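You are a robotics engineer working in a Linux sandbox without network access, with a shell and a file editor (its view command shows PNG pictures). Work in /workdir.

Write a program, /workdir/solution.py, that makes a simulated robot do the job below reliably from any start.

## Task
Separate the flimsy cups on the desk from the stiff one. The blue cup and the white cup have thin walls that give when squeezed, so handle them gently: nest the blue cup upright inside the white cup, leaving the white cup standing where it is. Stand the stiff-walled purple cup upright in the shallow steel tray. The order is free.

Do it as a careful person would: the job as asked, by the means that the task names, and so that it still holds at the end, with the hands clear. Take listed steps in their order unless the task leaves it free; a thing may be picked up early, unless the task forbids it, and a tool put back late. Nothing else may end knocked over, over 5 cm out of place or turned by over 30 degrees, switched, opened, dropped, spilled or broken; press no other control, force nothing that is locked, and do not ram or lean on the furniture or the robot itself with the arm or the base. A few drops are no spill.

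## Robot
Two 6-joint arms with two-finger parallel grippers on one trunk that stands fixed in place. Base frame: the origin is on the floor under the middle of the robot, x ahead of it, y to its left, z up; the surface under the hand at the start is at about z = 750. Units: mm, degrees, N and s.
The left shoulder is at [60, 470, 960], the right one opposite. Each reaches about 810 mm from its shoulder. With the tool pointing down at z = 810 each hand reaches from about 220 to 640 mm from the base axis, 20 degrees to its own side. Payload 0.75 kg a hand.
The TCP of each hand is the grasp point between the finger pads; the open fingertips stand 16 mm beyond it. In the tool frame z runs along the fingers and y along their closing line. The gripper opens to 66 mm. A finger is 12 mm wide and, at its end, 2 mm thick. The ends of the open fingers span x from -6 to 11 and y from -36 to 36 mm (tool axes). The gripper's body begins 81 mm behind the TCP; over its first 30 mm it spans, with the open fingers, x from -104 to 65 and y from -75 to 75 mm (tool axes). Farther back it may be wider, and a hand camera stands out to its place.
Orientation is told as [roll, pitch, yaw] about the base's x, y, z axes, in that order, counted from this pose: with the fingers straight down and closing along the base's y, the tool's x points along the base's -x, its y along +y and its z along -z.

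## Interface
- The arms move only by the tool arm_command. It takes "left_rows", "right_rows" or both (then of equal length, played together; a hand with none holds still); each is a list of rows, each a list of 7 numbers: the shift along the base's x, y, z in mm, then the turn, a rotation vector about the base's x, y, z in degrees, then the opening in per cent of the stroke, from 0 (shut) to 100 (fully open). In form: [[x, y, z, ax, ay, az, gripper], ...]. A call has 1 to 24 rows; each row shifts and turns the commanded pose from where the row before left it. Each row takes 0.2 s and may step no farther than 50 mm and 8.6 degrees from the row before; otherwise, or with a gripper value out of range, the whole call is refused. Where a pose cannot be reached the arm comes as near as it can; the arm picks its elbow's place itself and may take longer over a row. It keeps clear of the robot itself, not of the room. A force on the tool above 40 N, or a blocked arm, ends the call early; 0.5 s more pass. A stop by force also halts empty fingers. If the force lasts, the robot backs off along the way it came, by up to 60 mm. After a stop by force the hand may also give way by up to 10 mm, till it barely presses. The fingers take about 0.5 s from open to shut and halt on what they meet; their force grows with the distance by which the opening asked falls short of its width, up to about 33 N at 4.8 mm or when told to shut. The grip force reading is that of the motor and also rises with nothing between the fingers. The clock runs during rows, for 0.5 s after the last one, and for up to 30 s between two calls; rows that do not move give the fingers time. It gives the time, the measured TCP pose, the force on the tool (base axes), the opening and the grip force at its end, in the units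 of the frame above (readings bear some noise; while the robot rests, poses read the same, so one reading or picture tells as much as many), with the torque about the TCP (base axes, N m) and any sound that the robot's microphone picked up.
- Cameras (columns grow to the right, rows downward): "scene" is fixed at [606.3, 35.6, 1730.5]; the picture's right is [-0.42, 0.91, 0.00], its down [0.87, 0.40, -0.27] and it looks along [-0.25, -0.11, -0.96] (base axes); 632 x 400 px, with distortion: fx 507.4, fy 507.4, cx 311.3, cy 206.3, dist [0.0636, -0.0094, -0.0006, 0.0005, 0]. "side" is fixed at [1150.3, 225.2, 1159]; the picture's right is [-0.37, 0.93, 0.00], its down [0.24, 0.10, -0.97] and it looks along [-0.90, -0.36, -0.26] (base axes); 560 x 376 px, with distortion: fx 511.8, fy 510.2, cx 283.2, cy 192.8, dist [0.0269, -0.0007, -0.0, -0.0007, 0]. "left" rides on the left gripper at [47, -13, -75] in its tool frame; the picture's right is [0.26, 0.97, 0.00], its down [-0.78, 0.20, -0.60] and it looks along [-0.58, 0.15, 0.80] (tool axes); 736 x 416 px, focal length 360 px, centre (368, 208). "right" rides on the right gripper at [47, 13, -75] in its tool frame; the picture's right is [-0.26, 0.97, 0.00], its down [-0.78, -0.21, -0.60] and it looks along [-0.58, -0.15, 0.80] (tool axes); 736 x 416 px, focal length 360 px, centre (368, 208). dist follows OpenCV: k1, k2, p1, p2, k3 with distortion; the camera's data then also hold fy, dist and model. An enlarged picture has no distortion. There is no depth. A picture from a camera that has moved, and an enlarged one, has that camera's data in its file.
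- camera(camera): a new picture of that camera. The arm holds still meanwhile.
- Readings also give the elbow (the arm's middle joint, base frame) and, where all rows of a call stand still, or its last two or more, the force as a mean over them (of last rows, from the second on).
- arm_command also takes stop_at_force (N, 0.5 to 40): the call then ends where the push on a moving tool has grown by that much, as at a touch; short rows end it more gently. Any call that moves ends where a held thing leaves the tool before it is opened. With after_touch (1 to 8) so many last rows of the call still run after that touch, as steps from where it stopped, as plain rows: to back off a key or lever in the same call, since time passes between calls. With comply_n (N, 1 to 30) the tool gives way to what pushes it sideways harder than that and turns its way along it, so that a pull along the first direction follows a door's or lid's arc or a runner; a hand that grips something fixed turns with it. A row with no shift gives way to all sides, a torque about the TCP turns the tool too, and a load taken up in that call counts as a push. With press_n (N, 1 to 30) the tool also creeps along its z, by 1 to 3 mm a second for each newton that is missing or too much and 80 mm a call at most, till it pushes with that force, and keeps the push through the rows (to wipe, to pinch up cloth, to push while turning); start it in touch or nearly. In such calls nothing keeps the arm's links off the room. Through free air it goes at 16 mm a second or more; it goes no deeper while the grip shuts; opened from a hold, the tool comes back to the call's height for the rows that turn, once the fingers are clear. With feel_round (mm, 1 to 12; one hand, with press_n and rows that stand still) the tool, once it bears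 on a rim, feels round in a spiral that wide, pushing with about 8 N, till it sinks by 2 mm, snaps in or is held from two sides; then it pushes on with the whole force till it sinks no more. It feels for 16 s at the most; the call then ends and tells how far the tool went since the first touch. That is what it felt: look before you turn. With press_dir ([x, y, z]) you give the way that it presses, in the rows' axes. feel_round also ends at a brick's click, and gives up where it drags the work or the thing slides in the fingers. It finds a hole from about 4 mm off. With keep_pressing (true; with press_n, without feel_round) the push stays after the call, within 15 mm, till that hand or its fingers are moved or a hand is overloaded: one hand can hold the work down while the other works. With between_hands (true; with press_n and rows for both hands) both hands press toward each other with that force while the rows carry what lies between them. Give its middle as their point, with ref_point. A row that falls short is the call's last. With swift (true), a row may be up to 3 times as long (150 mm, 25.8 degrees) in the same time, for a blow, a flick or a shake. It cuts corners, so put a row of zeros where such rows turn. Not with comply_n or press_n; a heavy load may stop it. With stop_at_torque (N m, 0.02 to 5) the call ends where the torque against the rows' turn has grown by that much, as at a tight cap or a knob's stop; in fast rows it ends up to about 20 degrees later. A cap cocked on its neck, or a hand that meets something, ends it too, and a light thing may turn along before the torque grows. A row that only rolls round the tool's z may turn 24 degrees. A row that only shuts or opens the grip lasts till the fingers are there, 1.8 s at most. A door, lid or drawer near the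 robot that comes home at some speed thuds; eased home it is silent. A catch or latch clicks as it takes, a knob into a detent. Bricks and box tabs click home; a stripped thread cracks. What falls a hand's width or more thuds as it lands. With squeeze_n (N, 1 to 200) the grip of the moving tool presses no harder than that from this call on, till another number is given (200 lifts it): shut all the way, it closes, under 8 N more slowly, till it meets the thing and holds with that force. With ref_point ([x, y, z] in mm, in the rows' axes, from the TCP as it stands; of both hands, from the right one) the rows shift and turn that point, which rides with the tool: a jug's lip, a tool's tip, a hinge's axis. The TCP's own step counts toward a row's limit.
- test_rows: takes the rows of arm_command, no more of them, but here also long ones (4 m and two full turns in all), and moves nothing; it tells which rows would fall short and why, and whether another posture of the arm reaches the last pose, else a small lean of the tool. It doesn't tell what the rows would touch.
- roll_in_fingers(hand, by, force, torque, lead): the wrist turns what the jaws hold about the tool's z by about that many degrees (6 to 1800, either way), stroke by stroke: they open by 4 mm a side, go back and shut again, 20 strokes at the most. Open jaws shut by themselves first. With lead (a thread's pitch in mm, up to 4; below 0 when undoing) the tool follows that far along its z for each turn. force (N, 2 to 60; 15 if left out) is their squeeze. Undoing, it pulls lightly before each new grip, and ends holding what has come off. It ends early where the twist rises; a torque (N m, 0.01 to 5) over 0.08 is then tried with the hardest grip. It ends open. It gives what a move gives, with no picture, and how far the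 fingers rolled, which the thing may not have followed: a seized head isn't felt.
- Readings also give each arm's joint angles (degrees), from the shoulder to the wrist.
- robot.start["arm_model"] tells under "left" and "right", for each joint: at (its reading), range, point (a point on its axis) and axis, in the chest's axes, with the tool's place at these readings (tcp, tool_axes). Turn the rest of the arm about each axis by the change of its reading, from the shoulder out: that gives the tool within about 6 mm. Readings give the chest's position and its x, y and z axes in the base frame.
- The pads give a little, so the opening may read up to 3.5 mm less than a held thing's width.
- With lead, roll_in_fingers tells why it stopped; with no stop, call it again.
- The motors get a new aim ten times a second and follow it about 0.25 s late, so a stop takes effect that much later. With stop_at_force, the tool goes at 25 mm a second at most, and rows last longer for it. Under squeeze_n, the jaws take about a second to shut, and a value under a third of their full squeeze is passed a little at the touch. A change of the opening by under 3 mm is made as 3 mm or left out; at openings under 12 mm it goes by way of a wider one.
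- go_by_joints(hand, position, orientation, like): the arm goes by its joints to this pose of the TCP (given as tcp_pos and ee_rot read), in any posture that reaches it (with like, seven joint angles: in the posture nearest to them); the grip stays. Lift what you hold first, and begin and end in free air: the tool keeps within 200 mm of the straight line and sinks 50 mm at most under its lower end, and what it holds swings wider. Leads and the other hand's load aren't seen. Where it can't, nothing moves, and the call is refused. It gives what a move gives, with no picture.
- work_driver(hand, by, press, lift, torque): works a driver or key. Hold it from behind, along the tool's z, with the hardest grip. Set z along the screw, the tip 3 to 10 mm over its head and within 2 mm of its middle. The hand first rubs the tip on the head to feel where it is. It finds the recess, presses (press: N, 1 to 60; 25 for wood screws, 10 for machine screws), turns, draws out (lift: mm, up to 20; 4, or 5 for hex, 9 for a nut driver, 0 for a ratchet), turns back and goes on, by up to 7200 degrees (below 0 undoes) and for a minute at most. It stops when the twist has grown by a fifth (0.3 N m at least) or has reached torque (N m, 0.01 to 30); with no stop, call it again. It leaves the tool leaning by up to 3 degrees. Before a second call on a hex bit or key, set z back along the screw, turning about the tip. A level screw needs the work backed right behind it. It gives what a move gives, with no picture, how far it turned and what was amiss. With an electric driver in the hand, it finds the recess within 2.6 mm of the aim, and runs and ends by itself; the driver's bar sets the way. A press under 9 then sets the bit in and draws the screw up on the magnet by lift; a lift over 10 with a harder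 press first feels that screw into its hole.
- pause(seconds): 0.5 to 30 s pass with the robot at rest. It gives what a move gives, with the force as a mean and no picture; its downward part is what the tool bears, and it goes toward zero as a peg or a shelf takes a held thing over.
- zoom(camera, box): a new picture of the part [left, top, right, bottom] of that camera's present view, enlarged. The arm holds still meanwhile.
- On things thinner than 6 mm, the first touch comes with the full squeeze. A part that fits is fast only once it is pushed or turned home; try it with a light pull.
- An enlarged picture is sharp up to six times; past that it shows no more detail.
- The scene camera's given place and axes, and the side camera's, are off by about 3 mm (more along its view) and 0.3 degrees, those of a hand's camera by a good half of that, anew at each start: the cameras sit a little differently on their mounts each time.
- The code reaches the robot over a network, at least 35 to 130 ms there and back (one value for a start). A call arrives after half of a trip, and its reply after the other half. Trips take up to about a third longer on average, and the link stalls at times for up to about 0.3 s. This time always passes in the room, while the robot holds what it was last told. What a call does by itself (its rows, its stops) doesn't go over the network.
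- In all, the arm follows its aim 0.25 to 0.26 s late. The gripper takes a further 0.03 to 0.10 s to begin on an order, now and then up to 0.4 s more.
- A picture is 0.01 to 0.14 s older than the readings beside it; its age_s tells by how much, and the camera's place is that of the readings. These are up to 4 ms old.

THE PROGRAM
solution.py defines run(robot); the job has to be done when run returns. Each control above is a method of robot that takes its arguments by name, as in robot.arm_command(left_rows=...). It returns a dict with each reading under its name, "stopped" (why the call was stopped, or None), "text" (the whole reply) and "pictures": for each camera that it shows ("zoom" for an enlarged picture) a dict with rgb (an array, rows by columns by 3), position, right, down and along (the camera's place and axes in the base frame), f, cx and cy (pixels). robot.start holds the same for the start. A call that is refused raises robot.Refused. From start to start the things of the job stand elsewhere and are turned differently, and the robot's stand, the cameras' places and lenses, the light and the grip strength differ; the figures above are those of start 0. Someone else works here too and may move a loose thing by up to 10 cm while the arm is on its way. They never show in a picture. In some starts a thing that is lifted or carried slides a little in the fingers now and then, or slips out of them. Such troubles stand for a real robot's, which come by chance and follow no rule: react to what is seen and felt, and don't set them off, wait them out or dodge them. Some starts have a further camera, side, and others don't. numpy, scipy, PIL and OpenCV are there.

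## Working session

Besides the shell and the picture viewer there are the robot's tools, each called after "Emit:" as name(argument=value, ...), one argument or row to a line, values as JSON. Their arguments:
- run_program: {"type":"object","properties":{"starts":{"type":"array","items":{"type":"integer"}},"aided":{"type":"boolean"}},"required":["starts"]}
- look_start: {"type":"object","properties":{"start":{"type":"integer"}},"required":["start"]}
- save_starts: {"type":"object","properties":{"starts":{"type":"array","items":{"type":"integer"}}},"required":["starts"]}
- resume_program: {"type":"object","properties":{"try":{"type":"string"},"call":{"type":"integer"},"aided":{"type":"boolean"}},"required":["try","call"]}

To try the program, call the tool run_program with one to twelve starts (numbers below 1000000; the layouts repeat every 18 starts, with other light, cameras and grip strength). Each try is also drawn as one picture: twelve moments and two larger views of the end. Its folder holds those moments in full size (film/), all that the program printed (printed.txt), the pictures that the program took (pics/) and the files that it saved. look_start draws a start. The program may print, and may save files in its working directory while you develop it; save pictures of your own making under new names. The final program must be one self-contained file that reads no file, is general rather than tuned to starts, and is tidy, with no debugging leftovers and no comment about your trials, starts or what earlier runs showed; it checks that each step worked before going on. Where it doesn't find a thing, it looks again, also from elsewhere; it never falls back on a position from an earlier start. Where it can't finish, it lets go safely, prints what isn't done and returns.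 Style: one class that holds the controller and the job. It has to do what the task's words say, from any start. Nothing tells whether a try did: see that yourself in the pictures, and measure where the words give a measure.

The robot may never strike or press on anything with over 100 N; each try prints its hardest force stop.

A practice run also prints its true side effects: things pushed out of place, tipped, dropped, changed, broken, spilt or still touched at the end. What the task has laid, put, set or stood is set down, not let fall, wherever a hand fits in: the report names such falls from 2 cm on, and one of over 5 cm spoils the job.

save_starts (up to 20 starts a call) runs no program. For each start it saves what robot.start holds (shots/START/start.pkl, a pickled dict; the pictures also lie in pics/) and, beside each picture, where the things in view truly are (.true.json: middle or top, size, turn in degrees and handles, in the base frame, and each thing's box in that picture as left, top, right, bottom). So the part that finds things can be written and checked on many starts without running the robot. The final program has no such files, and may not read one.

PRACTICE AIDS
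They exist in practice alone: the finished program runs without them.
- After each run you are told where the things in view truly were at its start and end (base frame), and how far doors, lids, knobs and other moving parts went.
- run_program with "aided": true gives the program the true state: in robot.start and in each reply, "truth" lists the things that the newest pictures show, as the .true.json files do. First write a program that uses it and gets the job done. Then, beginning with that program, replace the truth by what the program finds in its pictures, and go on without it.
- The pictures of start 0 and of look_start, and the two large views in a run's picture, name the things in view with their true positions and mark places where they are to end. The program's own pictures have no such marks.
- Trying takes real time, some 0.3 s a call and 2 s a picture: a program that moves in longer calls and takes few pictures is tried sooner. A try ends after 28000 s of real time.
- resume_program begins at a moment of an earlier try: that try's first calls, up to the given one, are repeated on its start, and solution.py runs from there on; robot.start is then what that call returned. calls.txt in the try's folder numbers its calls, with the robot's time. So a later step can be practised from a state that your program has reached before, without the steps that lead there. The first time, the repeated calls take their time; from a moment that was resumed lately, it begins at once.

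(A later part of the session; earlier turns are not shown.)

Emit:
run_program(
  starts=[203,204,207,209,210,211,212,213],
  aided=true,
)

```text
start 203: the program crashed; ended at 28 s after 25 calls; force stops 0; side effects: cup is still touched; picture: runs/018_start203/film.png
truly, at the start (base frame, mm): rinse cup middle [609.0, -150.0, 793.0], turned 35.0 degrees; rinse cup middle [716.0, -148.0, 793.0], turned -15.0 degrees; mixer cup middle [655.0, 247.0, 788.0], turned 6.0 degrees; instrument tray top [572.0, 7.0, 753.0], turned -21.0 degrees; safety glasses middle [535.0, -705.0, 770.0], turned 115.0 degrees; instrument tray middle [572.0, 7.0, 759.0], turned -21.0 degrees
truly, at the end (base frame, mm): rinse cup middle [612.0, -144.0, 795.0], turned 27.0 degrees; rinse cup middle [716.0, -148.0, 793.0], turned -15.0 degrees; mixer cup middle [655.0, 247.0, 788.0], turned 6.0 degrees; instrument tray top [572.0, 7.0, 753.0], turned -21.0 degrees; instrument tray middle [572.0, 7.0, 759.0], turned -21.0 degrees; treatment plan sheet middle [605.0, -433.0, 750.0], its own corners [[487.0, -572.0, 750.0], [696.0, -590.0, 751.0], [723.0, -294.0, 751.0], [513.0, -276.0, 750.0]], 100% lying open; sweet jar middle [571.0, 653.0, 936.0], turned -85.0 degrees; pen middle [856.0, 201.0, 755.0], turned -20.0 degrees
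Traceback (most recent call last):
  File "solution.py", line 69, in run
    import prelude; prelude.go(S,p,R,tr); S[0].run()
                    ~~~~~~~~~~^^^^^^^^^^
  File "/workdir/prelude.py", line 14, in go
    s.carry(pl,mid); h=s.pose(pl.hand)
    ~~~~~~~^^^^^^^^
TypeError: CupSorter.carry() takes 2 positional arguments but 3 were given

start 204: the program crashed; ended at 27 s after 26 calls; force stops 0; side effects: mix cup is still touched; picture: runs/018_start204/film.png
truly, at the start (base frame, mm): rinse cup middle [673.0, -156.0, 793.0], turned 163.0 degrees; rinse cup middle [519.0, -176.0, 793.0], turned -83.0 degrees; mixer cup middle [514.0, 263.0, 788.0], turned -102.0 degrees; instrument tray top [357.0, 90.0, 753.0], turned -76.0 degrees; safety glasses middle [531.0, -721.0, 770.0], turned 114.0 degrees; instrument tray middle [357.0, 90.0, 759.0], turned -76.0 degrees
truly, at the end (base frame, mm): rinse cup middle [673.0, -156.0, 793.0], turned 163.0 degrees; rinse cup middle [519.0, -176.0, 793.0], turned -83.0 degrees; mixer cup middle [519.0, 259.0, 789.0], turned -94.0 degrees; instrument tray top [357.0, 90.0, 753.0], turned -76.0 degrees; desk phone zero key middle [684.0, 347.0, 781.0], slid to -0.0 (shut 0.0, open 2.0); desk phone nine key middle [709.0, 337.0, 786.0], slid to -0.0 (shut 0.0, open 2.0); handset middle [687.0, 440.0, 808.0], turned -66.0 degrees; desk phone middle [711.0, 398.0, 785.0], turned -66.0 degrees; pen middle [739.0, 127.0, 755.0], turned -21.0 degrees; instrument tray middle [357.0, 90.0, 759.0], turned -76.0 degrees; sweet jar middle [595.0, 636.0, 936.0], turned -86.0 degrees; phone cord middle [931.0, 450.0, 758.0]
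truly, parts that move: desk phone zero key slides from 0 (shut) to 2 (open) mm: -0 at the start, -0 to -0 on the way, -0 at the end; desk phone nine key slides from 0 (shut) to 2 (open) mm: -0 at the start, -0 to -0 on the way, -0 at the end
Traceback (most recent call last):
  File "solution.py", line 69, in run
    import prelude; prelude.go(S,p,R,tr); S[0].run()
                    ~~~~~~~~~~^^^^^^^^^^
  File "/workdir/prelude.py", line 14, in go
    s.carry(pl,mid); h=s.pose(pl.hand)
    ~~~~~~~^^^^^^^^
TypeError: CupSorter.carry() takes 2 positional arguments but 3 were given

start 207: the program crashed; ended at 25 s after 23 calls; force stops 0; side effects: cup is still touched; picture: runs/018_start207/film.png
truly, at the start (base frame, mm): rinse cup middle [560.0, 18.0, 793.0], turned 7.0 degrees; rinse cup middle [576.0, 162.0, 793.0], turned 3.0 degrees; mixer cup middle [412.0, 391.0, 788.0], turned -175.0 degrees; instrument tray top [351.0, 142.0, 753.0], turned 85.0 degrees; safety glasses middle [508.0, -632.0, 770.0], turned 113.0 degrees; instrument tray middle [351.0, 142.0, 759.0], turned 85.0 degrees; treatment plan sheet middle [587.0, -363.0, 750.0], its own corners [[465.0, -497.0, 750.0], [673.0, -523.0, 751.0], [710.0, -228.0, 751.0], [501.0, -202.0, 750.0]], 100% lying open; desk phone zero key middle [676.0, 434.0, 781.0], slid to -0.0 (shut 0.0, open 2.0); sweet jar middle [591.0, 724.0, 936.0], turned -87.0 degrees; handset middle [680.0, 527.0, 808.0], turned -66.0 degrees
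truly, at the end (base frame, mm): rinse cup middle [559.0, 15.0, 796.0], turned 5.0 degrees; rinse cup middle [576.0, 162.0, 793.0], turned 3.0 degrees; mixer cup middle [412.0, 391.0, 788.0], turned -175.0 degrees; instrument tray top [351.0, 142.0, 753.0], turned 85.0 degrees; instrument tray middle [351.0, 142.0, 759.0], turned 85.0 degrees; pen middle [722.0, 328.0, 755.0], turned -22.0 degrees; desk phone nine key middle [702.0, 423.0, 786.0], slid to -0.0 (shut 0.0, open 2.0); desk phone zero key middle [676.0, 434.0, 781.0], slid to -0.0 (shut 0.0, open 2.0); treatment plan sheet middle [587.0, -363.0, 750.0], its own corners [[465.0, -497.0, 750.0], [673.0, -523.0, 751.0], [710.0, -228.0, 751.0], [501.0, -202.0, 750.0]], 100% lying open
truly, parts that move: desk phone zero key slides from 0 (shut) to 2 (open) mm: -0 at the start, -0 to -0 on the way, -0 at the end; desk phone nine key slides from 0 (shut) to 2 (open) mm: -0 at the start, -0 to -0 on the way, -0 at the end
Traceback (most recent call last):
  File "solution.py", line 69, in run
    import prelude; prelude.go(S,p,R,tr); S[0].run()
                    ~~~~~~~~~~^^^^^^^^^^
  File "/workdir/prelude.py", line 14, in go
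    s.carry(pl,mid); h=s.pose(pl.hand)
    ~~~~~~~^^^^^^^^
TypeError: CupSorter.carry() takes 2 positional arguments but 3 were given

start 209: the program crashed; ended at 29 s after 25 calls; force stops 0; side effects: cup is still touched; picture: runs/018_start209/film.png
truly, at the start (base frame, mm): rinse cup middle [684.0, -175.0, 793.0], turned -109.0 degrees; rinse cup middle [431.0, -122.0, 793.0], turned 157.0 degrees; mixer cup middle [606.0, 145.0, 788.0], turned -47.0 degrees; instrument tray top [380.0, 82.0, 753.0], turned -90.0 degrees; instrument tray middle [380.0, 82.0, 759.0], turned -90.0 degrees; safety glasses middle [511.0, -674.0, 770.0], turned 112.0 degrees
truly, at the end (base frame, mm): rinse cup middle [689.0, -170.0, 795.0], turned -120.0 degrees; rinse cup middle [431.0, -122.0, 793.0], turned 157.0 degrees; mixer cup middle [606.0, 145.0, 788.0], turned -47.0 degrees; instrument tray top [380.0, 82.0, 753.0], turned -90.0 degrees; treatment plan sheet middle [593.0, -405.0, 750.0], its own corners [[470.0, -538.0, 750.0], [678.0, -566.0, 751.0], [717.0, -272.0, 751.0], [509.0, -244.0, 750.0]], 100% lying open; pen middle [741.0, 150.0, 755.0], turned -23.0 degrees; day sheet middle [780.0, -568.0, 750.0], its own corners [[655.0, -539.0, 750.0], [711.0, -676.0, 750.0], [905.0, -596.0, 750.0], [849.0, -459.0, 750.0]], 100% lying open; instrument tray middle [380.0, 82.0, 759.0], turned -90.0 degrees
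Traceback (most recent call last):
  File "solution.py", line 69, in run
    import prelude; prelude.go(S,p,R,tr); S[0].run()
                    ~~~~~~~~~~^^^^^^^^^^
  File "/workdir/prelude.py", line 14, in go
    s.carry(pl,mid); h=s.pose(pl.hand)
    ~~~~~~~^^^^^^^^
TypeError: CupSorter.carry() takes 2 positional arguments but 3 were given

start 210: the program crashed; ended at 26 s after 25 calls; force stops 0; side effects: mix cup is still touched; picture: runs/018_start210/film.png
truly, at the start (base frame, mm): rinse cup middle [628.0, -115.0, 793.0], turned 119.0 degrees; rinse cup middle [671.0, 122.0, 793.0], turned -122.0 degrees; mixer cup middle [621.0, 321.0, 788.0], turned -64.0 degrees; instrument tray top [433.0, 270.0, 753.0], turned -105.0 degrees; safety glasses middle [491.0, -703.0, 770.0], turned 107.0 degrees; instrument tray middle [433.0, 270.0, 759.0], turned -105.0 degrees; treatment plan sheet middle [597.0, -443.0, 750.0], its own corners [[461.0, -564.0, 750.0], [666.0, -611.0, 751.0], [732.0, -321.0, 751.0], [527.0, -275.0, 750.0]], 100% lying open
truly, at the end (base frame, mm): rinse cup middle [628.0, -115.0, 793.0], turned 119.0 degrees; rinse cup middle [671.0, 122.0, 793.0], turned -122.0 degrees; mixer cup middle [626.0, 316.0, 789.0], turned -56.0 degrees; instrument tray top [433.0, 270.0, 753.0], turned -105.0 degrees; desk phone zero key middle [765.0, 341.0, 781.0], slid to -0.0 (shut 0.0, open 2.0); desk phone nine key middle [789.0, 328.0, 786.0], slid to -0.0 (shut 0.0, open 2.0); handset middle [779.0, 433.0, 808.0], turned -72.0 degrees; desk phone middle [798.0, 388.0, 785.0], turned -73.0 degrees; pen middle [800.0, 229.0, 755.0], turned -28.0 degrees; instrument tray middle [433.0, 270.0, 759.0], turned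 -105.0 degrees; cove light switch middle [826.0, 563.0, 823.0], turned to 9.0 degrees (shut -9.0, open 9.0); wall spot switch middle [896.0, 560.0, 823.0], turned to 9.0 degrees (shut -9.0, open 9.0); shelf light switch middle [966.0, 556.0, 823.0], turned to 9.0 degrees (shut -9.0, open 9.0); phone cord middle [1023.0, 415.0, 758.0]
truly, parts that move: desk phone zero key slides from 0 (shut) to 2 (open) mm: -0 at the start, -0 to -0 on the way, -0 at the end; desk phone nine key slides from 0 (shut) to 2 (open) mm: -0 at the start, -0 to -0 on the way, -0 at the end; cove light switch turns from -9 (shut) to 9 (open) degrees: 9 at the start, 9 to 9 on the way, 9 at the end; wall spot switch turns from -9 (shut) to 9 (open) degrees: 9 at the start, 9 to 9 on the way, 9 at the end; shelf light switch turns from -9 (shut) to 9 (open) degrees: 9 at the start, 9 to 9 on the way, 9 at the end
Traceback (most recent call last):
  File "solution.py", line 69, in run
    import prelude; prelude.go(S,p,R,tr); S[0].run()
                    ~~~~~~~~~~^^^^^^^^^^
  File "/workdir/prelude.py", line 14, in go
    s.carry(pl,mid); h=s.pose(pl.hand)
    ~~~~~~~^^^^^^^^
TypeError: CupSorter.carry() takes 2 positional arguments but 3 were given

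start 211: the program crashed; ended at 22 s after 22 calls; force stops 0; side effects: cup is still touched; picture: runs/018_start211/film.png
truly, at the start (base frame, mm): rinse cup middle [500.0, -169.0, 793.0], turned -109.0 degrees; rinse cup middle [616.0, -199.0, 793.0], turned 80.0 degrees; mixer cup middle [645.0, 230.0, 788.0], turned -127.0 degrees; instrument tray top [452.0, 71.0, 753.0], turned 109.0 degrees; instrument tray middle [452.0, 71.0, 759.0], turned 109.0 degrees
truly, at the end (base frame, mm): rinse cup middle [499.0, -163.0, 795.0], turned -115.0 degrees; rinse cup middle [616.0, -199.0, 793.0], turned 80.0 degrees; mixer cup middle [645.0, 230.0, 788.0], turned -127.0 degrees; instrument tray top [452.0, 71.0, 753.0], turned 109.0 degrees; treatment plan sheet middle [675.0, -406.0, 750.0], its own corners [[554.0, -541.0, 750.0], [763.0, -565.0, 751.0], [797.0, -270.0, 751.0], [588.0, -246.0, 750.0]], 100% lying open; instrument tray middle [452.0, 71.0, 759.0], turned 109.0 degrees
Traceback (most recent call last):
  File "solution.py", line 69, in run
    import prelude; prelude.go(S,p,R,tr); S[0].run()
                    ~~~~~~~~~~^^^^^^^^^^
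  File "/workdir/prelude.py", line 14, in go
    s.carry(pl,mid); h=s.pose(pl.hand)
    ~~~~~~~^^^^^^^^
TypeError: CupSorter.carry() takes 2 positional arguments but 3 were given

start 212: the program crashed; ended at 23 s after 23 calls; force stops 0; side effects: mix cup is still touched; picture: runs/018_start212/film.png
truly, at the start (base frame, mm): rinse cup middle [628.0, -171.0, 793.0], turned -115.0 degrees; rinse cup middle [521.0, -154.0, 793.0], turned -114.0 degrees; mixer cup middle [411.0, 229.0, 788.0], turned -114.0 degrees; instrument tray top [383.0, -8.0, 753.0], turned -88.0 degrees; instrument tray middle [383.0, -8.0, 759.0], turned -88.0 degrees; treatment plan sheet middle [555.0, -476.0, 750.0], its own corners [[420.0, -598.0, 750.0], [625.0, -644.0, 751.0], [690.0, -355.0, 751.0], [485.0, -308.0, 750.0]], 100% lying open
truly, at the end (base frame, mm): rinse cup middle [628.0, -171.0, 793.0], turned -115.0 degrees; rinse cup middle [521.0, -154.0, 793.0], turned -114.0 degrees; mixer cup middle [406.0, 228.0, 788.0], turned -122.0 degrees; instrument tray top [383.0, -8.0, 753.0], turned -88.0 degrees; instrument tray middle [383.0, -8.0, 759.0], turned -88.0 degrees; desk phone zero key middle [722.0, 308.0, 781.0], slid to -0.0 (shut 0.0, open 2.0); desk phone nine key middle [746.0, 295.0, 786.0], slid to -0.0 (shut 0.0, open 2.0); handset middle [735.0, 400.0, 808.0], turned -72.0 degrees; pen middle [756.0, 175.0, 755.0], turned -28.0 degrees; desk phone middle [754.0, 355.0, 785.0], turned -73.0 degrees
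truly, parts that move: desk phone zero key slides from 0 (shut) to 2 (open) mm: -0 at the start, -0 to -0 on the way, -0 at the end; desk phone nine key slides from 0 (shut) to 2 (open) mm: -0 at the start, -0 to -0 on the way, -0 at the end
Traceback (most recent call last):
  File "solution.py", line 69, in run
    import prelude; prelude.go(S,p,R,tr); S[0].run()
                    ~~~~~~~~~~^^^^^^^^^^
  File "/workdir/prelude.py", line 14, in go
    s.carry(pl,mid); h=s.pose(pl.hand)
    ~~~~~~~^^^^^^^^
TypeError: CupSorter.carry() takes 2 positional arguments but 3 were given

start 213: the program crashed; ended at 28 s after 26 calls; force stops 0; side effects: cup is still touched; picture: runs/018_start213/film.png
truly, at the start (base frame, mm): rinse cup middle [616.0, -133.0, 793.0], turned -177.0 degrees; rinse cup middle [608.0, -29.0, 793.0], turned -64.0 degrees; mixer cup middle [598.0, 145.0, 788.0], turned -90.0 degrees; instrument tray top [422.0, 87.0, 753.0], turned -142.0 degrees; instrument tray middle [422.0, 87.0, 759.0], turned -142.0 degrees; safety glasses middle [493.0, -688.0, 770.0], turned 111.0 degrees; desk phone zero key middle [704.0, 371.0, 781.0], slid to -0.0 (shut 0.0, open 2.0)
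truly, at the end (base frame, mm): rinse cup middle [617.0, -124.0, 797.0], turned 169.0 degrees; rinse cup middle [608.0, -29.0, 793.0], turned -64.0 degrees; mixer cup middle [598.0, 145.0, 788.0], turned -90.0 degrees; instrument tray top [422.0, 87.0, 753.0], turned -142.0 degrees; treatment plan sheet middle [583.0, -422.0, 750.0], its own corners [[456.0, -551.0, 750.0], [663.0, -585.0, 751.0], [711.0, -292.0, 751.0], [504.0, -258.0, 750.0]], 100% lying open; instrument tray middle [422.0, 87.0, 759.0], turned -142.0 degrees; pen middle [797.0, 191.0, 755.0], turned -24.0 degrees
truly, parts that move: desk phone zero key slides from 0 (shut) to 2 (open) mm: -0 at the start, -0 to -0 on the way, -0 at the end
Traceback (most recent call last):
  File "solution.py", line 69, in run
    import prelude; prelude.go(S,p,R,tr); S[0].run()
                    ~~~~~~~~~~^^^^^^^^^^
  File "/workdir/prelude.py", line 14, in go
    s.carry(pl,mid); h=s.pose(pl.hand)
    ~~~~~~~^^^^^^^^
TypeError: CupSorter.carry() takes 2 positional arguments but 3 were given
```

```bash
cd /workdir && wc -l job.py && sed -n 1,420p job.py
```

```text
907 job.py
"""Stand the purple cup in the steel tray and nest the blue cup in the white one.

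The cups are wider than the jaws, so a hand takes one by pinching its wall at the rim. The scene camera finds the
things, each hand camera shows how far its arm's readings are off, and the free hand watches the other set a cup down.
Poses are 4 x 4 matrices in the base frame; a thing's origin is the middle of its rim, with z out of its mouth.
"""
from itertools import product
from types import SimpleNamespace

import cv2
import numpy as np
from numpy.linalg import inv, norm
from scipy.spatial.distance import cdist
from scipy.spatial.transform import Rotation

DESK = 750.0
WORK_X, WORK_Y = (230.0, 850.0), (-560.0, 560.0)
CUPS = {
    "blue": SimpleNamespace(rim=34.8, foot=24.6, height=85.0, squeeze=5),
    "white": SimpleNamespace(rim=34.8, foot=24.6, height=85.0, squeeze=5),
    "purple": SimpleNamespace(rim=39.8, foot=33.6, height=75.0, squeeze=20),
}
LIP = 1.3
TRAY = SimpleNamespace(length=196.0, width=116.0, height=18.0)  # inside its rim
JOBS = {"purple": "tray", "blue": "white"}
NAMES = {"tray": "steel tray", **{kind: kind + " cup" for kind in CUPS}}
SCALE_ERROR = {"blue": 0.005, "purple": 0.007, "white": 0.015, "tray": 0.015}  # of a distance judged by size
SEAT = {"desk": 0.0, "tray": 3.0, "white": 33.0}  # height above the desk of the foot of a cup that stands on or in each
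MOUTH = {"desk": 15.0, "tray": 15.0, "white": 52.0}  # how far above its seat that foot has to be lined up
PLAY = {"desk": 12.0, "tray": 10.0, "white": 4.5}  # how far off the middle it may go in

SHOULDER = {"left": np.array([60.0, 470.0, 960.0]), "right": np.array([60.0, -470.0, 960.0])}
INWARD, OTHER = {"left": -1, "right": 1}, {"left": "right", "right": "left"}
SHELF = SimpleNamespace(front=195.0, top=843.0)  # the part of the trunk that bears the arms
UPPER_ARM, FOREARM, HAND = np.array([60.0, 0.0, 300.0]), 300.0, 200.0
FLANGE = np.array([[0.0, 0.0, 1.0], [0.0, 1.0, 0.0], [-1.0, 0.0, 0.0]])
FINGERS_DOWN = np.diag([-1.0, 1.0, -1.0])
FINGER = SimpleNamespace(tip=np.array([1.0, 0.0, 16.0]), width=11.0, flare=11.5)
GRIPPER = np.array([*product((-104, -50, 0, 35), (-75, -25, 25, 75), [-81]), *product([65], (-35, 0, 35), (-65, -110)),
                    *product((-30, 30), (-30, 30), (-150, -200)), *product([0], (-18, 18), (-40, -5))], float)
EASY_JOINTS = np.array([[-110, -60, 48, -80, 25, -110], [110, 62, 150, 80, 110, 110]])
DEAD_BAND = np.array([0.15, 1.15, 0.3, 0.25, 0.3, 0.2])  # degrees by which friction makes each joint trail its aim
MOST_SAG = 3.5
READING_ERROR = np.array([5, 5, 3, 1.5, 1, 1.2, 3, 2.5, 2.5])  # spread of the arm's shift (mm) and joint offsets (degrees)
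READING_DRIFT = np.array([1, 1, 1, 0.2, 0.3, 0.3, 0.8, 0.5, 0.5])  # how much these change in a move
STANDING = np.array([8, 8, 4, 0.1, 0.1, 3])  # spread (mm, degrees) of a standing thing's pose round a guess
FALLEN, HELD = np.array([5, 5, 5, 7, 7, 7]), np.array([10, 10, 10, 6, 6, 0.1])
CROOKED = 15  # degrees of tilt from which a held cup is righted well above its place
HARDEST_PLAN, TRIES = 120, 9
UP = np.array([0.0, 0.0, 1.0])


# ---------------------------------------------------------------- geometry

def rot(axes, degrees):
    return Rotation.from_euler(axes, degrees, degrees=True).as_matrix()


def turn(vector):
    return Rotation.from_rotvec(vector, degrees=True).as_matrix()


def turn_of(matrix):
    return Rotation.from_matrix(matrix[:3, :3]).as_rotvec(degrees=True)


def frame(place=(0, 0, 0), axes=np.eye(3)):
    pose = np.eye(4)
    pose[:3, :3], pose[:3, 3] = axes, place
    return pose


def apply(pose, points):
    return np.asarray(points) @ pose[:3, :3].T + pose[:3, 3]


def raised(pose, height):
    return frame(height * UP) @ pose


def tilt(pose):
    return np.degrees(np.arccos(np.clip(pose[2, 2], -1, 1)))


def apart(pose, other):
    return norm(pose[:2, 3] - other[:2, 3])


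def levelled(pose, height, eye):
    """The pose at a known height that lies on the same line of sight."""
    sight = pose[:3, 3] - eye
    return frame(sight * (height - pose[2, 3]) / sight[2]) @ pose


def nudge(step, pivot):
    """The motion that turns by step[3:] about the pivot and shifts by step[:3]."""
    axes = turn(step[3:])
    return frame(pivot - axes @ pivot + step[:3], axes)


def unit(vectors):
    return vectors / np.maximum(norm(vectors, axis=-1, keepdims=True), 1e-9)


def ring(count):
    angles = np.linspace(0, 2 * np.pi, count, endpoint=False)
    return np.c_[np.cos(angles), np.sin(angles), 0 * angles]


def eased(steps):
    """Shares of a way, slow at both ends, with no step longer than one of so many equal ones."""
    share = np.linspace(0, 1, int(np.ceil(1.5 * steps)) + 2)[1:]
    return share ** 2 * (3 - 2 * share)


def middle(kind, pose):
    return apply(pose, [0, 0, -CUPS.get(kind, TRAY).height / 2])


def rest_height(kind, pose):
    """The height of a thing's origin when, tilted as in this pose, it touches the desk."""
    if kind not in CUPS:
        return DESK + TRAY.height
    cup, sine = CUPS[kind], np.hypot(*pose[:2, 2])
    return DESK + max(cup.rim * sine, cup.foot * sine + cup.height * pose[2, 2])


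def taper(kind):
    return np.degrees(np.arctan2(CUPS[kind].rim - CUPS[kind].foot, CUPS[kind].height))


def fallen(kind, place, heading, slant=None):
    """The pose of a cup with its middle over a place that leans toward a heading by some degrees, or else lies flat."""
    axes = rot("ZY", [heading, 90 - taper(kind) if slant is None else slant])
    pose = frame([*place[:2], 0], axes) @ frame(CUPS[kind].height / 2 * UP)
    return raised(pose, rest_height(kind, pose) - pose[2, 3])


def tool_pose(hand, joints):
    upper = rot("ZY", joints[:2])
    fore = upper @ rot("y", joints[2] - 90)
    flange = fore @ rot("XYX", joints[3:])
    return frame(SHOULDER[hand] + upper @ UPPER_ARM + FOREARM * fore[:, 0] + HAND * flange[:, 0], flange @ FLANGE)


def joint_angles(hand, pose):
    """Elbow-up joint angles for a tool pose, or for a list of them; out of reach, those of the stretched arm."""
    x, y, z = (pose[..., :3, 3] - HAND * pose[..., :3, 2] - SHOULDER[hand]).T
    upper, offset = norm(UPPER_ARM), np.arctan2(UPPER_ARM[0], UPPER_ARM[2])
    bend = np.arccos(np.clip((x * x + y * y + z * z - upper ** 2 - FOREARM ** 2) / (2 * upper * FOREARM), -1, 1))
    lean = np.arctan2(np.hypot(x, y), z) - np.arctan2(FOREARM * np.sin(bend), upper + FOREARM * np.cos(bend))
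    fore = rot("ZY", np.degrees([np.arctan2(y, x), lean + bend - np.pi / 2]).T)
    rest = FLANGE @ pose[..., :3, :3].swapaxes(-1, -2) @ fore
    roll, twist = np.arctan2(rest[..., 0, 1], -rest[..., 0, 2]), np.arctan2(rest[..., 1, 0], rest[..., 2, 0])
    pitch = np.arccos(np.clip(rest[..., 0, 0], -1, 1))
    return np.degrees([np.arctan2(y, x), lean - offset, bend + offset, roll, pitch, twist]).T


# ---------------------------------------------------------------- planning

def pinches(kind):
    """Holds with a cup's wall between the fingers. Their tool poses are in the cup's frame and lean toward its x."""
    cup = CUPS[kind]
    for side, lean in product((-1, 1), (-55, -45, -35, -25, *range(10, 56, 5))):
        slant, way = abs(lean), np.sign(lean)
        depth = np.interp(slant, (25, 55), (20, 13))
        behind, ahead = depth * np.tan(np.radians(slant + FINGER.flare)), FINGER.width * np.cos(np.radians(slant))
        wall = frame([0, -side * (cup.rim - 3.5), 0], rot("x", side * taper(kind)))
        corner = frame([way * (behind - ahead) / 2, 0, -depth], rot("y", -lean) @ FINGERS_DOWN)
        grip = wall @ corner @ frame(-FINGER.tip - [way * FINGER.width / 2, 0, 0])
        looks = [raised(grip @ frame([0.3 * gap, 20 * side, -0.95 * gap]), 0.7 * max(slant - 30, 0)) for gap in (100, 60)]
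        yield SimpleNamespace(grip=grip, looks=looks, ready=raised(grip, 32), gape=40, slack=25, squeeze=cup.squeeze,
                              side=side, spins=range(0, 360, 15), cost=slant / 2 + 10 * (way < 0))


def straddles(kind):
    """Holds across a lying cup just above its foot, where it is narrowest and stiffest."""
    cup = CUPS[kind]
    radius = cup.foot + 14 * np.tan(np.radians(taper(kind)))
    depth = 5 if radius < 31 else -np.sqrt(radius ** 2 - 31 ** 2)
    for lean in range(-40, 41, 10):
        grip = frame([depth, 0, 14 - cup.height], rot("y", -90 - lean) @ FINGERS_DOWN) @ frame(-FINGER.tip)
        ready = frame([-cup.rim - depth - 8, 0, 0]) @ grip
        looks = [ready @ frame([0, 0, -gap]) for gap in (70, 35)]
        yield SimpleNamespace(grip=grip, looks=looks, ready=ready, gape=100, slack=100, squeeze=cup.squeeze / 2,
                              side=0, spins=[0], cost=abs(lean) / 4)


def strain(hand, tools):
    """How many degrees each tool pose lies outside the postures in which the arm moves freely."""
    joints = joint_angles(hand, tools)
    return norm(joints - np.clip(joints, *EASY_JOINTS), axis=-1)


def crowding(points, things):
    """How far each set of points comes into the 25 mm of free air kept round the desk, the trunk and the cups."""
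    gap = np.minimum(points[..., 2] - DESK - 10, np.maximum(points[..., 0] - SHELF.front, points[..., 2] - SHELF.top))
    for kind in CUPS.keys() & things.keys():
        cup, pose, sine = CUPS[kind], things[kind], np.hypot(*things[kind][:2, 2])
        beside = norm(points[..., :2] - middle(kind, pose)[:2], axis=-1) - np.hypot(cup.rim, sine * cup.height / 2)
        above = points[..., 2] - pose[2, 3] - sine * cup.rim
        gap = np.minimum(gap, np.where((beside > 0) & (above > 0), np.hypot(beside, above), np.maximum(beside, above)))
    return np.maximum(25 - gap.min(-1), 0)


def easiest(hand, cups, spins, stops, others):
    """The cost of the handiest of some poses of a cup, spun about its axis, and that pose.

    The stops are poses of the tool in the cup's frame; the first is the one in which it holds the cup."""
    cups = (np.array(cups)[:, None] @ [frame(axes=rot("z", angle)) for angle in spins]).reshape(-1, 4, 4)
    grasps, lifted = cups @ stops[0], cups @ stops[0]
    lifted[:, 2, 3] = DESK + 190
    tools = np.concatenate([lifted] + [cups @ stop for stop in stops])
    body = GRIPPER @ tools[:, :3, :3].swapaxes(1, 2) + tools[:, None, :3, 3]
    costs = (strain(hand, tools) ** 2 / 3 + crowding(body, others) ** 2 / 5).reshape(-1, len(cups)).max(0)
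    costs += np.abs(joint_angles(hand, grasps)[:, [3, 5]]).sum(1) / 25
    return costs.min(), cups[costs.argmin()]


def plan_carry(kind, holds, start, end, others):
    """The easiest hand and hold that take a cup from one pose to another."""
    plans = []
    for hand, hold in product(SHOULDER, holds(kind)):
        taking, first = easiest(hand, [start], hold.spins, [hold.grip, hold.ready, *hold.looks], others)
        leaving, last = easiest(hand, [end], hold.spins, [hold.grip], others)
        cost = hold.cost + 4 * (hold.side == -INWARD[hand]) + taking + leaving
        plans.append(SimpleNamespace(kind=kind, cost=cost, hand=hand, hold=hold, grip=hold.grip, start=first, end=last))
    return min(plans, key=lambda plan: plan.cost)


def plan_watch(hand, camera, spot, things, busy, bearing):
    """A tool pose whose camera looks aslant at a cup's rim, about along a bearing, clear of the other hand's poses."""
    target = spot - 30 * UP
    sight = camera[:3, :3] @ unit(np.array([0, -0.2, 1]))
    taken = np.concatenate([apply(pose, GRIPPER) for pose in busy])
    others = {name: pose for name, pose in things.items() if norm(pose[:2, 3] - spot[:2]) > 40}
    options = []
    for yaw, lean, distance in product(range(-30, 131, 10), (20, 28, 36), range(300, 581, 40)):
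        axes = rot("ZY", [INWARD[hand] * yaw, -lean]) @ FINGERS_DOWN
        eye = target - distance * axes @ sight
        pose = frame(eye - axes @ camera[:3, 3], axes)
        body = apply(pose, GRIPPER)
        cost = strain(hand, pose) ** 2 / 3 + distance / 20 + abs(lean - 28) / 4 + abs(yaw - bearing) / 10
        cost += crowding(np.linspace([*spot[:2], DESK + 35], eye, 20), others) / 2
        cost += max(170 - cdist(body, taken).min(), 0) ** 2 / 150
        cost += max(DESK + 170 - pose[2, 3], 0) + max(np.abs(body[:, 1]).max() - 440, 0)
        options.append((cost, pose))
    return min(options, key=lambda option: option[0])[1]


# ---------------------------------------------------------------- vision

def make_view(picture):
    """A picture as a pinhole view with brightness, blue-red and magenta-green channels relative to the desk."""
    rgb = picture["rgb"]
    focal = np.array([picture["f"], picture.get("fy", picture["f"])], float)
    centre = np.array([picture["cx"], picture["cy"]], float) - 0.5
    if picture.get("dist") is not None:
        lens = np.array([[focal[0], 0, centre[0]], [0, focal[1], centre[1]], [0, 0, 1]])
        rgb = cv2.undistort(rgb, lens, np.asarray(picture["dist"], float))
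    image = cv2.GaussianBlur(rgb.astype(np.float32), (0, 0), 0.7)
    grey = image.mean(2)
    usable = image.max(2) < 250
    image /= np.maximum(np.median(image[usable & (grey >= np.percentile(grey[usable], 80))], axis=0), 1)
    red, green, blue = image.transpose(2, 0, 1)
    channels = np.dstack([image.mean(2), blue - red, (red + blue) / 2 - green])
    light, bluish, purplish = cv2.GaussianBlur(channels, (0, 0), 1.2).transpose(2, 0, 1)
    dark = (light < 0.3) & (bluish < 0.1) & (purplish < 0.055)
    scale = light + 0.1
    purple = np.clip((purplish / scale - 0.03) / 0.04, 0, 1) * (bluish < 4 * purplish)
    masks = {"purple": purple,
             "blue": np.clip((bluish / scale - 0.15) / 0.15, 0, 1) * (1 - purple),
             "white": np.clip((-purplish / scale - 0.004) / 0.012, 0, 1) * (np.abs(bluish / scale) < 0.25)}
    u, _, vt = np.linalg.svd(np.array([picture["right"], picture["down"], picture["along"]], float).T)
    return SimpleNamespace(pose=frame(picture["position"], u @ vt), focal=focal, centre=centre, channels=channels, hidden_below=0.0,
                           dark=cv2.morphologyEx(dark.astype(np.float32), cv2.MORPH_OPEN, np.ones((3, 3))),
                           masks={k: np.where(dark, 0, 2 * m - 1).astype(np.float32) for k, m in masks.items()})


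def project(view, points):
    local = (points - view.pose[:3, 3]) @ view.pose[:3, :3]
    return local[..., :2] / np.maximum(local[..., 2:], 1.0) * view.focal + view.centre


def sample(image, pixels, outside=0.0):
    pixels = pixels.astype(np.float32)
    return cv2.remap(image, pixels[..., 0], pixels[..., 1], cv2.INTER_LINEAR, borderValue=(outside,) * 4)


def edges_in_sight(kind, eye):
    """Rows of point, direction, whether on the silhouette and whether on a cup's light lip, in the thing's frame."""
    if kind == "tray":
        x, y = TRAY.length / 2, TRAY.width / 2
        return np.array([[t, s * y, 0, 1, 0, 0, 0, 0] for s in (-1, 1) for t in np.linspace(15 - x, x - 15, 30)]
                        + [[s * x, t, 0, 0, 1, 0, 0, 0] for s in (-1, 1) for t in np.linspace(15 - y, y - 15, 18)])
    cup, out = CUPS[kind], ring(80)
    radius_at_eye = cup.rim + eye[2] * (cup.rim - cup.foot) / cup.height
    facing = out @ eye > radius_at_eye
    outer = facing != (eye[2] > 0)
    lip = ~outer | (kind == "white" and eye[2] > 0)
    rim = np.c_[(cup.rim - LIP / 2 * lip[:, None]) * out, np.cross(UP, out), outer, lip]
    foot = np.c_[cup.foot * out - cup.height * UP, np.cross(UP, out), np.tile([1, 0], (80, 1))]
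    rows = [rim[facing | (eye[2] > 0)], foot[facing != (eye[2] < -cup.height)]]
    if abs(radius_at_eye) < np.hypot(*eye[:2]):
        for side in (-1, 1):
            angle = np.arctan2(eye[1], eye[0]) + side * np.arccos(radius_at_eye / np.hypot(*eye[:2]))
            way = np.array([np.cos(angle), np.sin(angle), 0.0])
            slant = (cup.foot - cup.rim) * way - cup.height * UP
            rows.append([[*(cup.rim * way + share * slant), *unit(slant), 1, 0] for share in np.linspace(0.05, 0.95, 20)])
    return np.concatenate(rows)


def outline(view, kind, pose):
    """Points on a thing's visible edges, with their pixels and the way out across the edge in the picture."""
    rows = edges_in_sight(kind, apply(inv(pose), view.pose[:3, 3]))
    rows = rows[apply(pose, rows[:, :3])[:, 2] > view.hidden_below]
    points = apply(pose, rows[:, :3])
    pixels = project(view, points)
    normal = unit(project(view, apply(pose, rows[:, :3] + 0.5 * rows[:, 3:6])) - pixels)[:, ::-1] * [1, -1]
    normal *= np.where(((pixels - project(view, middle(kind, pose))) * normal).sum(1) < 0, -1, 1)[:, None]
    return SimpleNamespace(points=points, pixels=pixels, normal=normal, outer=rows[:, 6] > 0, lip=rows[:, 7] > 0)


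def find_edges(view, kind, pose, reach):
    """For the unhidden points of the outline: the way across it and how many pixels off the picture's edge is."""
    edge = outline(view, kind, pose)
    points, normal = edge.points, edge.normal
    offsets = np.arange(-reach - 1, reach + 1.1, 0.5)
    line = edge.pixels[:, None] + offsets[:, None] * normal[:, None]
    band = [line + k * normal[:, None, ::-1] * [1, -1] for k in (-2, -1, 0, 1, 2)]
    inside, profile, outside = (np.mean([sample(view.channels, row + k * normal[:, None]) for row in band], axis=0)
                                for k in (-2.5, 0, 2.5))
    slope = np.gradient(profile, 0.5, axis=1)
    fading = -slope @ {"blue": [0, 2, 0], "purple": [0, 1, 5], "white": [0, -1, -6], "tray": [0, 0, 0]}[kind]
    ridge = (2 * profile - inside - outside)[..., 0] / 3
    strength = np.where(edge.lip[:, None], ridge, fading + np.abs(slope[..., 0]) * (kind in ("white", "tray")))
    free = np.max([sample(view.dark, line + k * normal[:, None], 1.0) for k in (-4, 0, 4)], axis=0) < 0.5
    before, here, after = strength[:, :-2], strength[:, 1:-1], strength[:, 2:]
    peak = (here > before) & (here >= after) & (here > 0.008) & free[:, 1:-1]
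    merit = np.where(peak, np.sqrt(np.abs(here)) * np.exp(-(offsets[1:-1] / reach) ** 2), 0)
    best = np.arange(len(points)), merit.argmax(1)
    curve = np.minimum(before[best] - 2 * here[best] + after[best], -1e-9)
    miss = offsets[1:-1][best[1]] + np.clip(0.25 * (before[best] - after[best]) / curve, -0.25, 0.25)
    weight = np.where(merit[best] > 0, np.clip(here[best] / 0.03, 0, 1), 0)
    shown = free[:, len(offsets) // 2]
    return points[shown], normal[shown], miss[shown], weight[shown]


def fit(view, kind, pose, pivot, spread, step):
    """From a first guess of it, the nudge of about the given spread that lays a thing's outline on the picture's edges."""
    prior = np.diag(1.0 / np.square(2 * spread))
    for reach in (12, 8, 6, 4, 3, 3, 2, 2):
        motion = nudge(step, pivot)
        points, normal, miss, weight = find_edges(view, kind, motion @ pose, reach)
        pixels, home = project(view, points), apply(inv(motion), points)
        slopes = np.array([((project(view, apply(nudge(step + d, pivot), home)) - pixels) * normal).sum(1) / 0.01
                           for d in 0.01 * np.eye(6)]).T
        change = np.zeros(6)
        for _ in range(4):
            trust = 0.3 * weight / (1 + ((miss - slopes @ change) / (0.35 * reach)) ** 2) ** 2
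            knowledge = slopes.T @ (trust[:, None] * slopes)
            change = np.linalg.solve(knowledge + prior, slopes.T @ (trust * miss) - prior @ step)
        step = step + change
    hits = np.sum(weight * (np.abs(miss) < 1.2))
    sight = np.r_[pose[:3, 3] - view.pose[:3, 3], 0, 0, 0]
    caution = inv(np.eye(6) + knowledge @ (np.outer(sight, sight) * SCALE_ERROR[kind] ** 2 + np.diag([0.5, 0.5, 0.5, 0, 0, 0])))
    return SimpleNamespace(pose=nudge(step, pivot) @ pose, step=step, hits=hits, share=hits / max(len(points), 40),
                           knowledge=caution @ knowledge, evidence=caution @ (knowledge + prior) @ step)


def colour_of(view, kind, pose):
    """Which of the cups' colours fills most of a cup's outline."""
    pixels = outline(view, kind, pose).pixels
    inside = pixels.mean(0) + np.array([0.4, 0.8])[:, None, None] * (pixels - pixels.mean(0))
    return next((colour for colour in ("blue", "purple") if sample(view.masks[colour], inside).mean() > 0), "white")


def search(view, kind, pose, pivot, spread):
    """The best fit of a thing near a pose: trial nudges are sifted by colour and blurred edges, then fitted."""
    drawn, centre = outline(view, kind, pose), middle(kind, pose)
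    edge, normal, rim = drawn.points[::2], drawn.normal[::2], drawn.points[drawn.outer][::3]
    probes = np.concatenate([edge] + [centre + k * (rim - centre) for k in (0.5, 0.9, 1.1, 1.3)])
    blur = min(1.2 * view.focal[0] / norm(centre - view.pose[:3, 3]), 6)
    slope = blur * np.dstack(np.gradient(cv2.GaussianBlur(view.channels[..., 0], (0, 0), blur))[::-1])
    slope = np.float32(slope / (norm(slope, axis=2, keepdims=True) + 0.005))
    dice, starts = np.random.default_rng(0), [np.zeros(6)]
    for colour_weight in {"tray": [0], "white": [0.3]}.get(kind, [1.5, 0.3]):
        steps = 1.3 * spread * dice.normal(size=(6000, 6))
        for scatter in (0.3, 0.15, 0.08, 0.0):
            pixels = project(view, (probes - pivot) @ turn(steps[:, 3:]).transpose(0, 2, 1) + pivot + steps[:, None, :3])
            scores = np.square((sample(slope, pixels[:, :len(edge)]) * normal).sum(2)).mean(1)
            if colour_weight:
                colour = sample(view.masks[kind], pixels[:, len(edge):]) * np.repeat([1, 1, -1, -1], len(rim))
                scores += colour_weight * colour.mean(1)
            best = steps[np.argsort(0.004 * np.square(steps / spread).sum(1) - scores)[:40]]
            steps = np.r_[best, np.repeat(best, 30, axis=0) + scatter * spread * dice.normal(size=(1200, 6))]
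        starts += [best.mean(0), *best[:3]]
    fits = [fit(view, kind, pose, pivot, spread, step) for step in starts]
    found = max(fits, key=lambda found: found.hits - 0.5 * np.square(found.step / spread).sum())
    if kind in CUPS and colour_of(view, kind, found.pose) != kind:
        found.share = 0.0
    return found


def best_apart(scores, places, count=4):
    """Indices of the best scores whose places lie well apart."""
    scores, chosen = np.array(scores), []
    for _ in range(count):
        chosen.append(scores.argmax())
        scores[norm(places - places[chosen[-1]], axis=1) < 50] = -np.inf
    return chosen


def cup_guesses(view, kind):
    """Likely poses of a standing cup: round patches of its colour or, for the white one, of the shade in its hollow."""
    cup = CUPS[kind]
    places = np.array(list(product(np.arange(*WORK_X, 5), np.arange(*WORK_Y, 5), [DESK + cup.height])))
    cue = np.maximum(view.masks[kind], 0)
    if kind == "white":
        cue = np.minimum(1 - view.channels[..., 0], 0.5) * (np.maximum(view.masks["blue"], view.masks["purple"]) <= 0)
```

```bash
cd /workdir && cat dev.py prelude.py sm.sh
```

```text
import sys; sys.path.insert(0,'/workdir')
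import pickle,cv2,numpy as np,traceback,shutil
import job
from job import *
np.set_printoptions(precision=1,suppress=True,linewidth=220)
def run(robot):
    shutil.copy('/workdir/job.py','job_copy.py')
    L=open('log.txt','w'); rec=[]; S=[None]; last={'truth':robot.start.get('truth')}
    def p(*a): print(f"{S[0].readings['time']:6.1f}" if S[0] else '',*a,file=L,flush=True)
    def truth():
        T=last['truth'] or []; out={}; cups=[t for t in T if t['name']=='rinse cup']
        for n,t in zip(('blue','white'),cups): out[n if len(cups)==2 else 'rinse']=t
        for t in T:
            if t['name']=='mixer cup': out['purple']=t
            if t['name']=='instrument tray' and 'centre' in t: out['tray']=t
        return out
    shown={}
    def tr():
        s=''
        for k,t in truth().items():
            x=f"{k[0].upper()}{[int(c) for c in t['centre']]}t{t['tilt']}y{int(t.get('yaw',0))} "
            if shown.get(k)!=x: s+=x; shown[k]=x
        return s
    class R:
        start=robot.start; Refused=robot.Refused; n=0
        def __getattr__(s,name):
            def f(**k):
                r=getattr(robot,name)(**k); R.n+=1
                if r.get('truth'): last['truth']=r['truth']
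                if r.get('stopped'): p('STOP',R.n,r['stopped'])
                x=[x for x in r['text'].split('\n') if name=='arm_command' and not x.startswith(('left','right','chest','time','stop'))]
                if x: p('TEXT',x)
                return r
            return f
    mv=job.make_view
    def make_view(pic):
        v=mv(pic); v.pic=pic; return v
    job.make_view=make_view
    se=job.search
    def search(view,kind,pose,pivot,spread):
        f=se(view,kind,pose,pivot,spread); n=len(rec)
        pic=dict(view.pic); pic['rgb']=cv2.imencode('.png',pic['rgb'])[1]
        rec.append(dict(hidden=view.hidden_below,pic=pic,vpose=view.pose,kind=kind,pose=pose,pivot=pivot,spread=spread,truth=truth(),found=f.pose,share=f.share,things=dict(S[0].things)))
        im=view.pic['rgb'][:,:,::-1].copy()
        for T,col in ((pose,(0,160,255)),(f.pose,(0,255,0))):
            for q in outline(view,kind,T).pixels[::1 if T is f.pose else 3]:
                if abs(q).max()<3000: cv2.circle(im,(int(q[0]*16),int(q[1]*16)),16,col,-1,cv2.LINE_AA,4)
        cv2.imwrite(f'f{n:02d}_{kind}.jpg',im)
        p(f'  f{n:02d} c{R.n}',kind,'step',f.step,f'hits {f.hits:.0f} share {f.share:.2f} mid',middle(kind,f.pose),f'tilt {tilt(f.pose):.1f}',tr())
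        return f
    job.search=search
    def wrap(name,after):
        g=getattr(job.CupSorter,name)
        def f(s,*a,**k):
            try: r=g(s,*a,**k)
            except RuntimeError as e: p(name,'RAISED',e,tr()); raise
            after(s,r,*a,**k); return r
        setattr(job.CupSorter,name,f)
    mo=lambda nm:lambda s,r,h,goal,*a,**k:p(nm,f'c{R.n}',h[0],goal[:3,3],'err',s.pose(h)[:3,3]-goal[:3,3],'q',np.round(s.joints(h)).astype(int),'op',s.readings[h+'_opening'],tr())
    wrap('move',mo('move')); wrap('swing',mo('swing'))
    wrap('set_jaws',lambda s,r,h,o,**k:p('jaws',h[0],o,s.readings[h+'_opening'],s.readings[h+'_grasp_force'],tr()))
    wrap('calibrate',lambda s,r,h,*a,**k:p('  cal',h[0],a,r,s.arms[h].error))
    wrap('watch',lambda s,r,pl,*a,**kw:p('  WATCH',pl.kind,middle(pl.kind,r),round(tilt(r),1),'grip',pl.grip[:3,3]))
    wrap('transfer',lambda s,r,k,*a:p('TRANSFER ok',k))
    wrap('next_carry',lambda s,r,k:p('PLAN',k,r[1],r[0].hand,'side',r[0].hold.side,'lean %.0f cost %.0f'%(180-tilt(r[0].grip),r[0].cost),middle(k,r[0].start),r[0].start[:3,2],'->',middle(k,r[0].end),r[0].end[:3,2]))
    wrap('find',lambda s,r,c,k,*a,**kw:p('find',c,k,r,(middle(k,s.things[k]),round(tilt(s.things[k]))) if k in s.things else ''))
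    S[0]=job.CupSorter(R())
    try:
        import prelude; prelude.go(S,p,R,tr); S[0].run()
    except Exception: p(traceback.format_exc()); raise
    finally: pickle.dump(rec,open('log.pkl','wb'))
import os,re
from job import *
import job
MODE='drop'
def go(S,p,R,tr):
    s=S[0]; n=int(re.findall(r'start(\d+)',os.getcwd())[-1]); rng=np.random.default_rng(n)
    if MODE=='drop':
        kind='blue' if n%2 else 'purple'
        s.clear_hands(); s.survey()
        a,b=s.things[kind],s.seat(kind)
        pl=plan_carry(kind,pinches,a,[b],s.things); s.pick(pl)
        f=rng.uniform(0,0.5 if kind=='blue' else 0.9)
        mid=frame((b-a)[:3,3]*[f,f,0])@pl.start
        s.carry(pl,mid); h=s.pose(pl.hand)
        s.move(pl.hand,raised(h,25)@frame(axes=turn(rng.uniform(-1,1,3)*[25,25,10])))
        s.set_jaws(pl.hand,40); s.robot.pause(seconds=2); s.set_jaws(pl.hand,40); p('DROPPED',tr())
for d in "$@"; do echo "== $d"; grep -E "DROPPED|PLAN|jaws|transfer RAISED|STOP|Trace|Error" $d/log.txt | sed 's/the commanded pose.*one//; s/(the readings.*stop)//; s/  */ /g' | cut -c1-170 | head -${N:-14}; done
```

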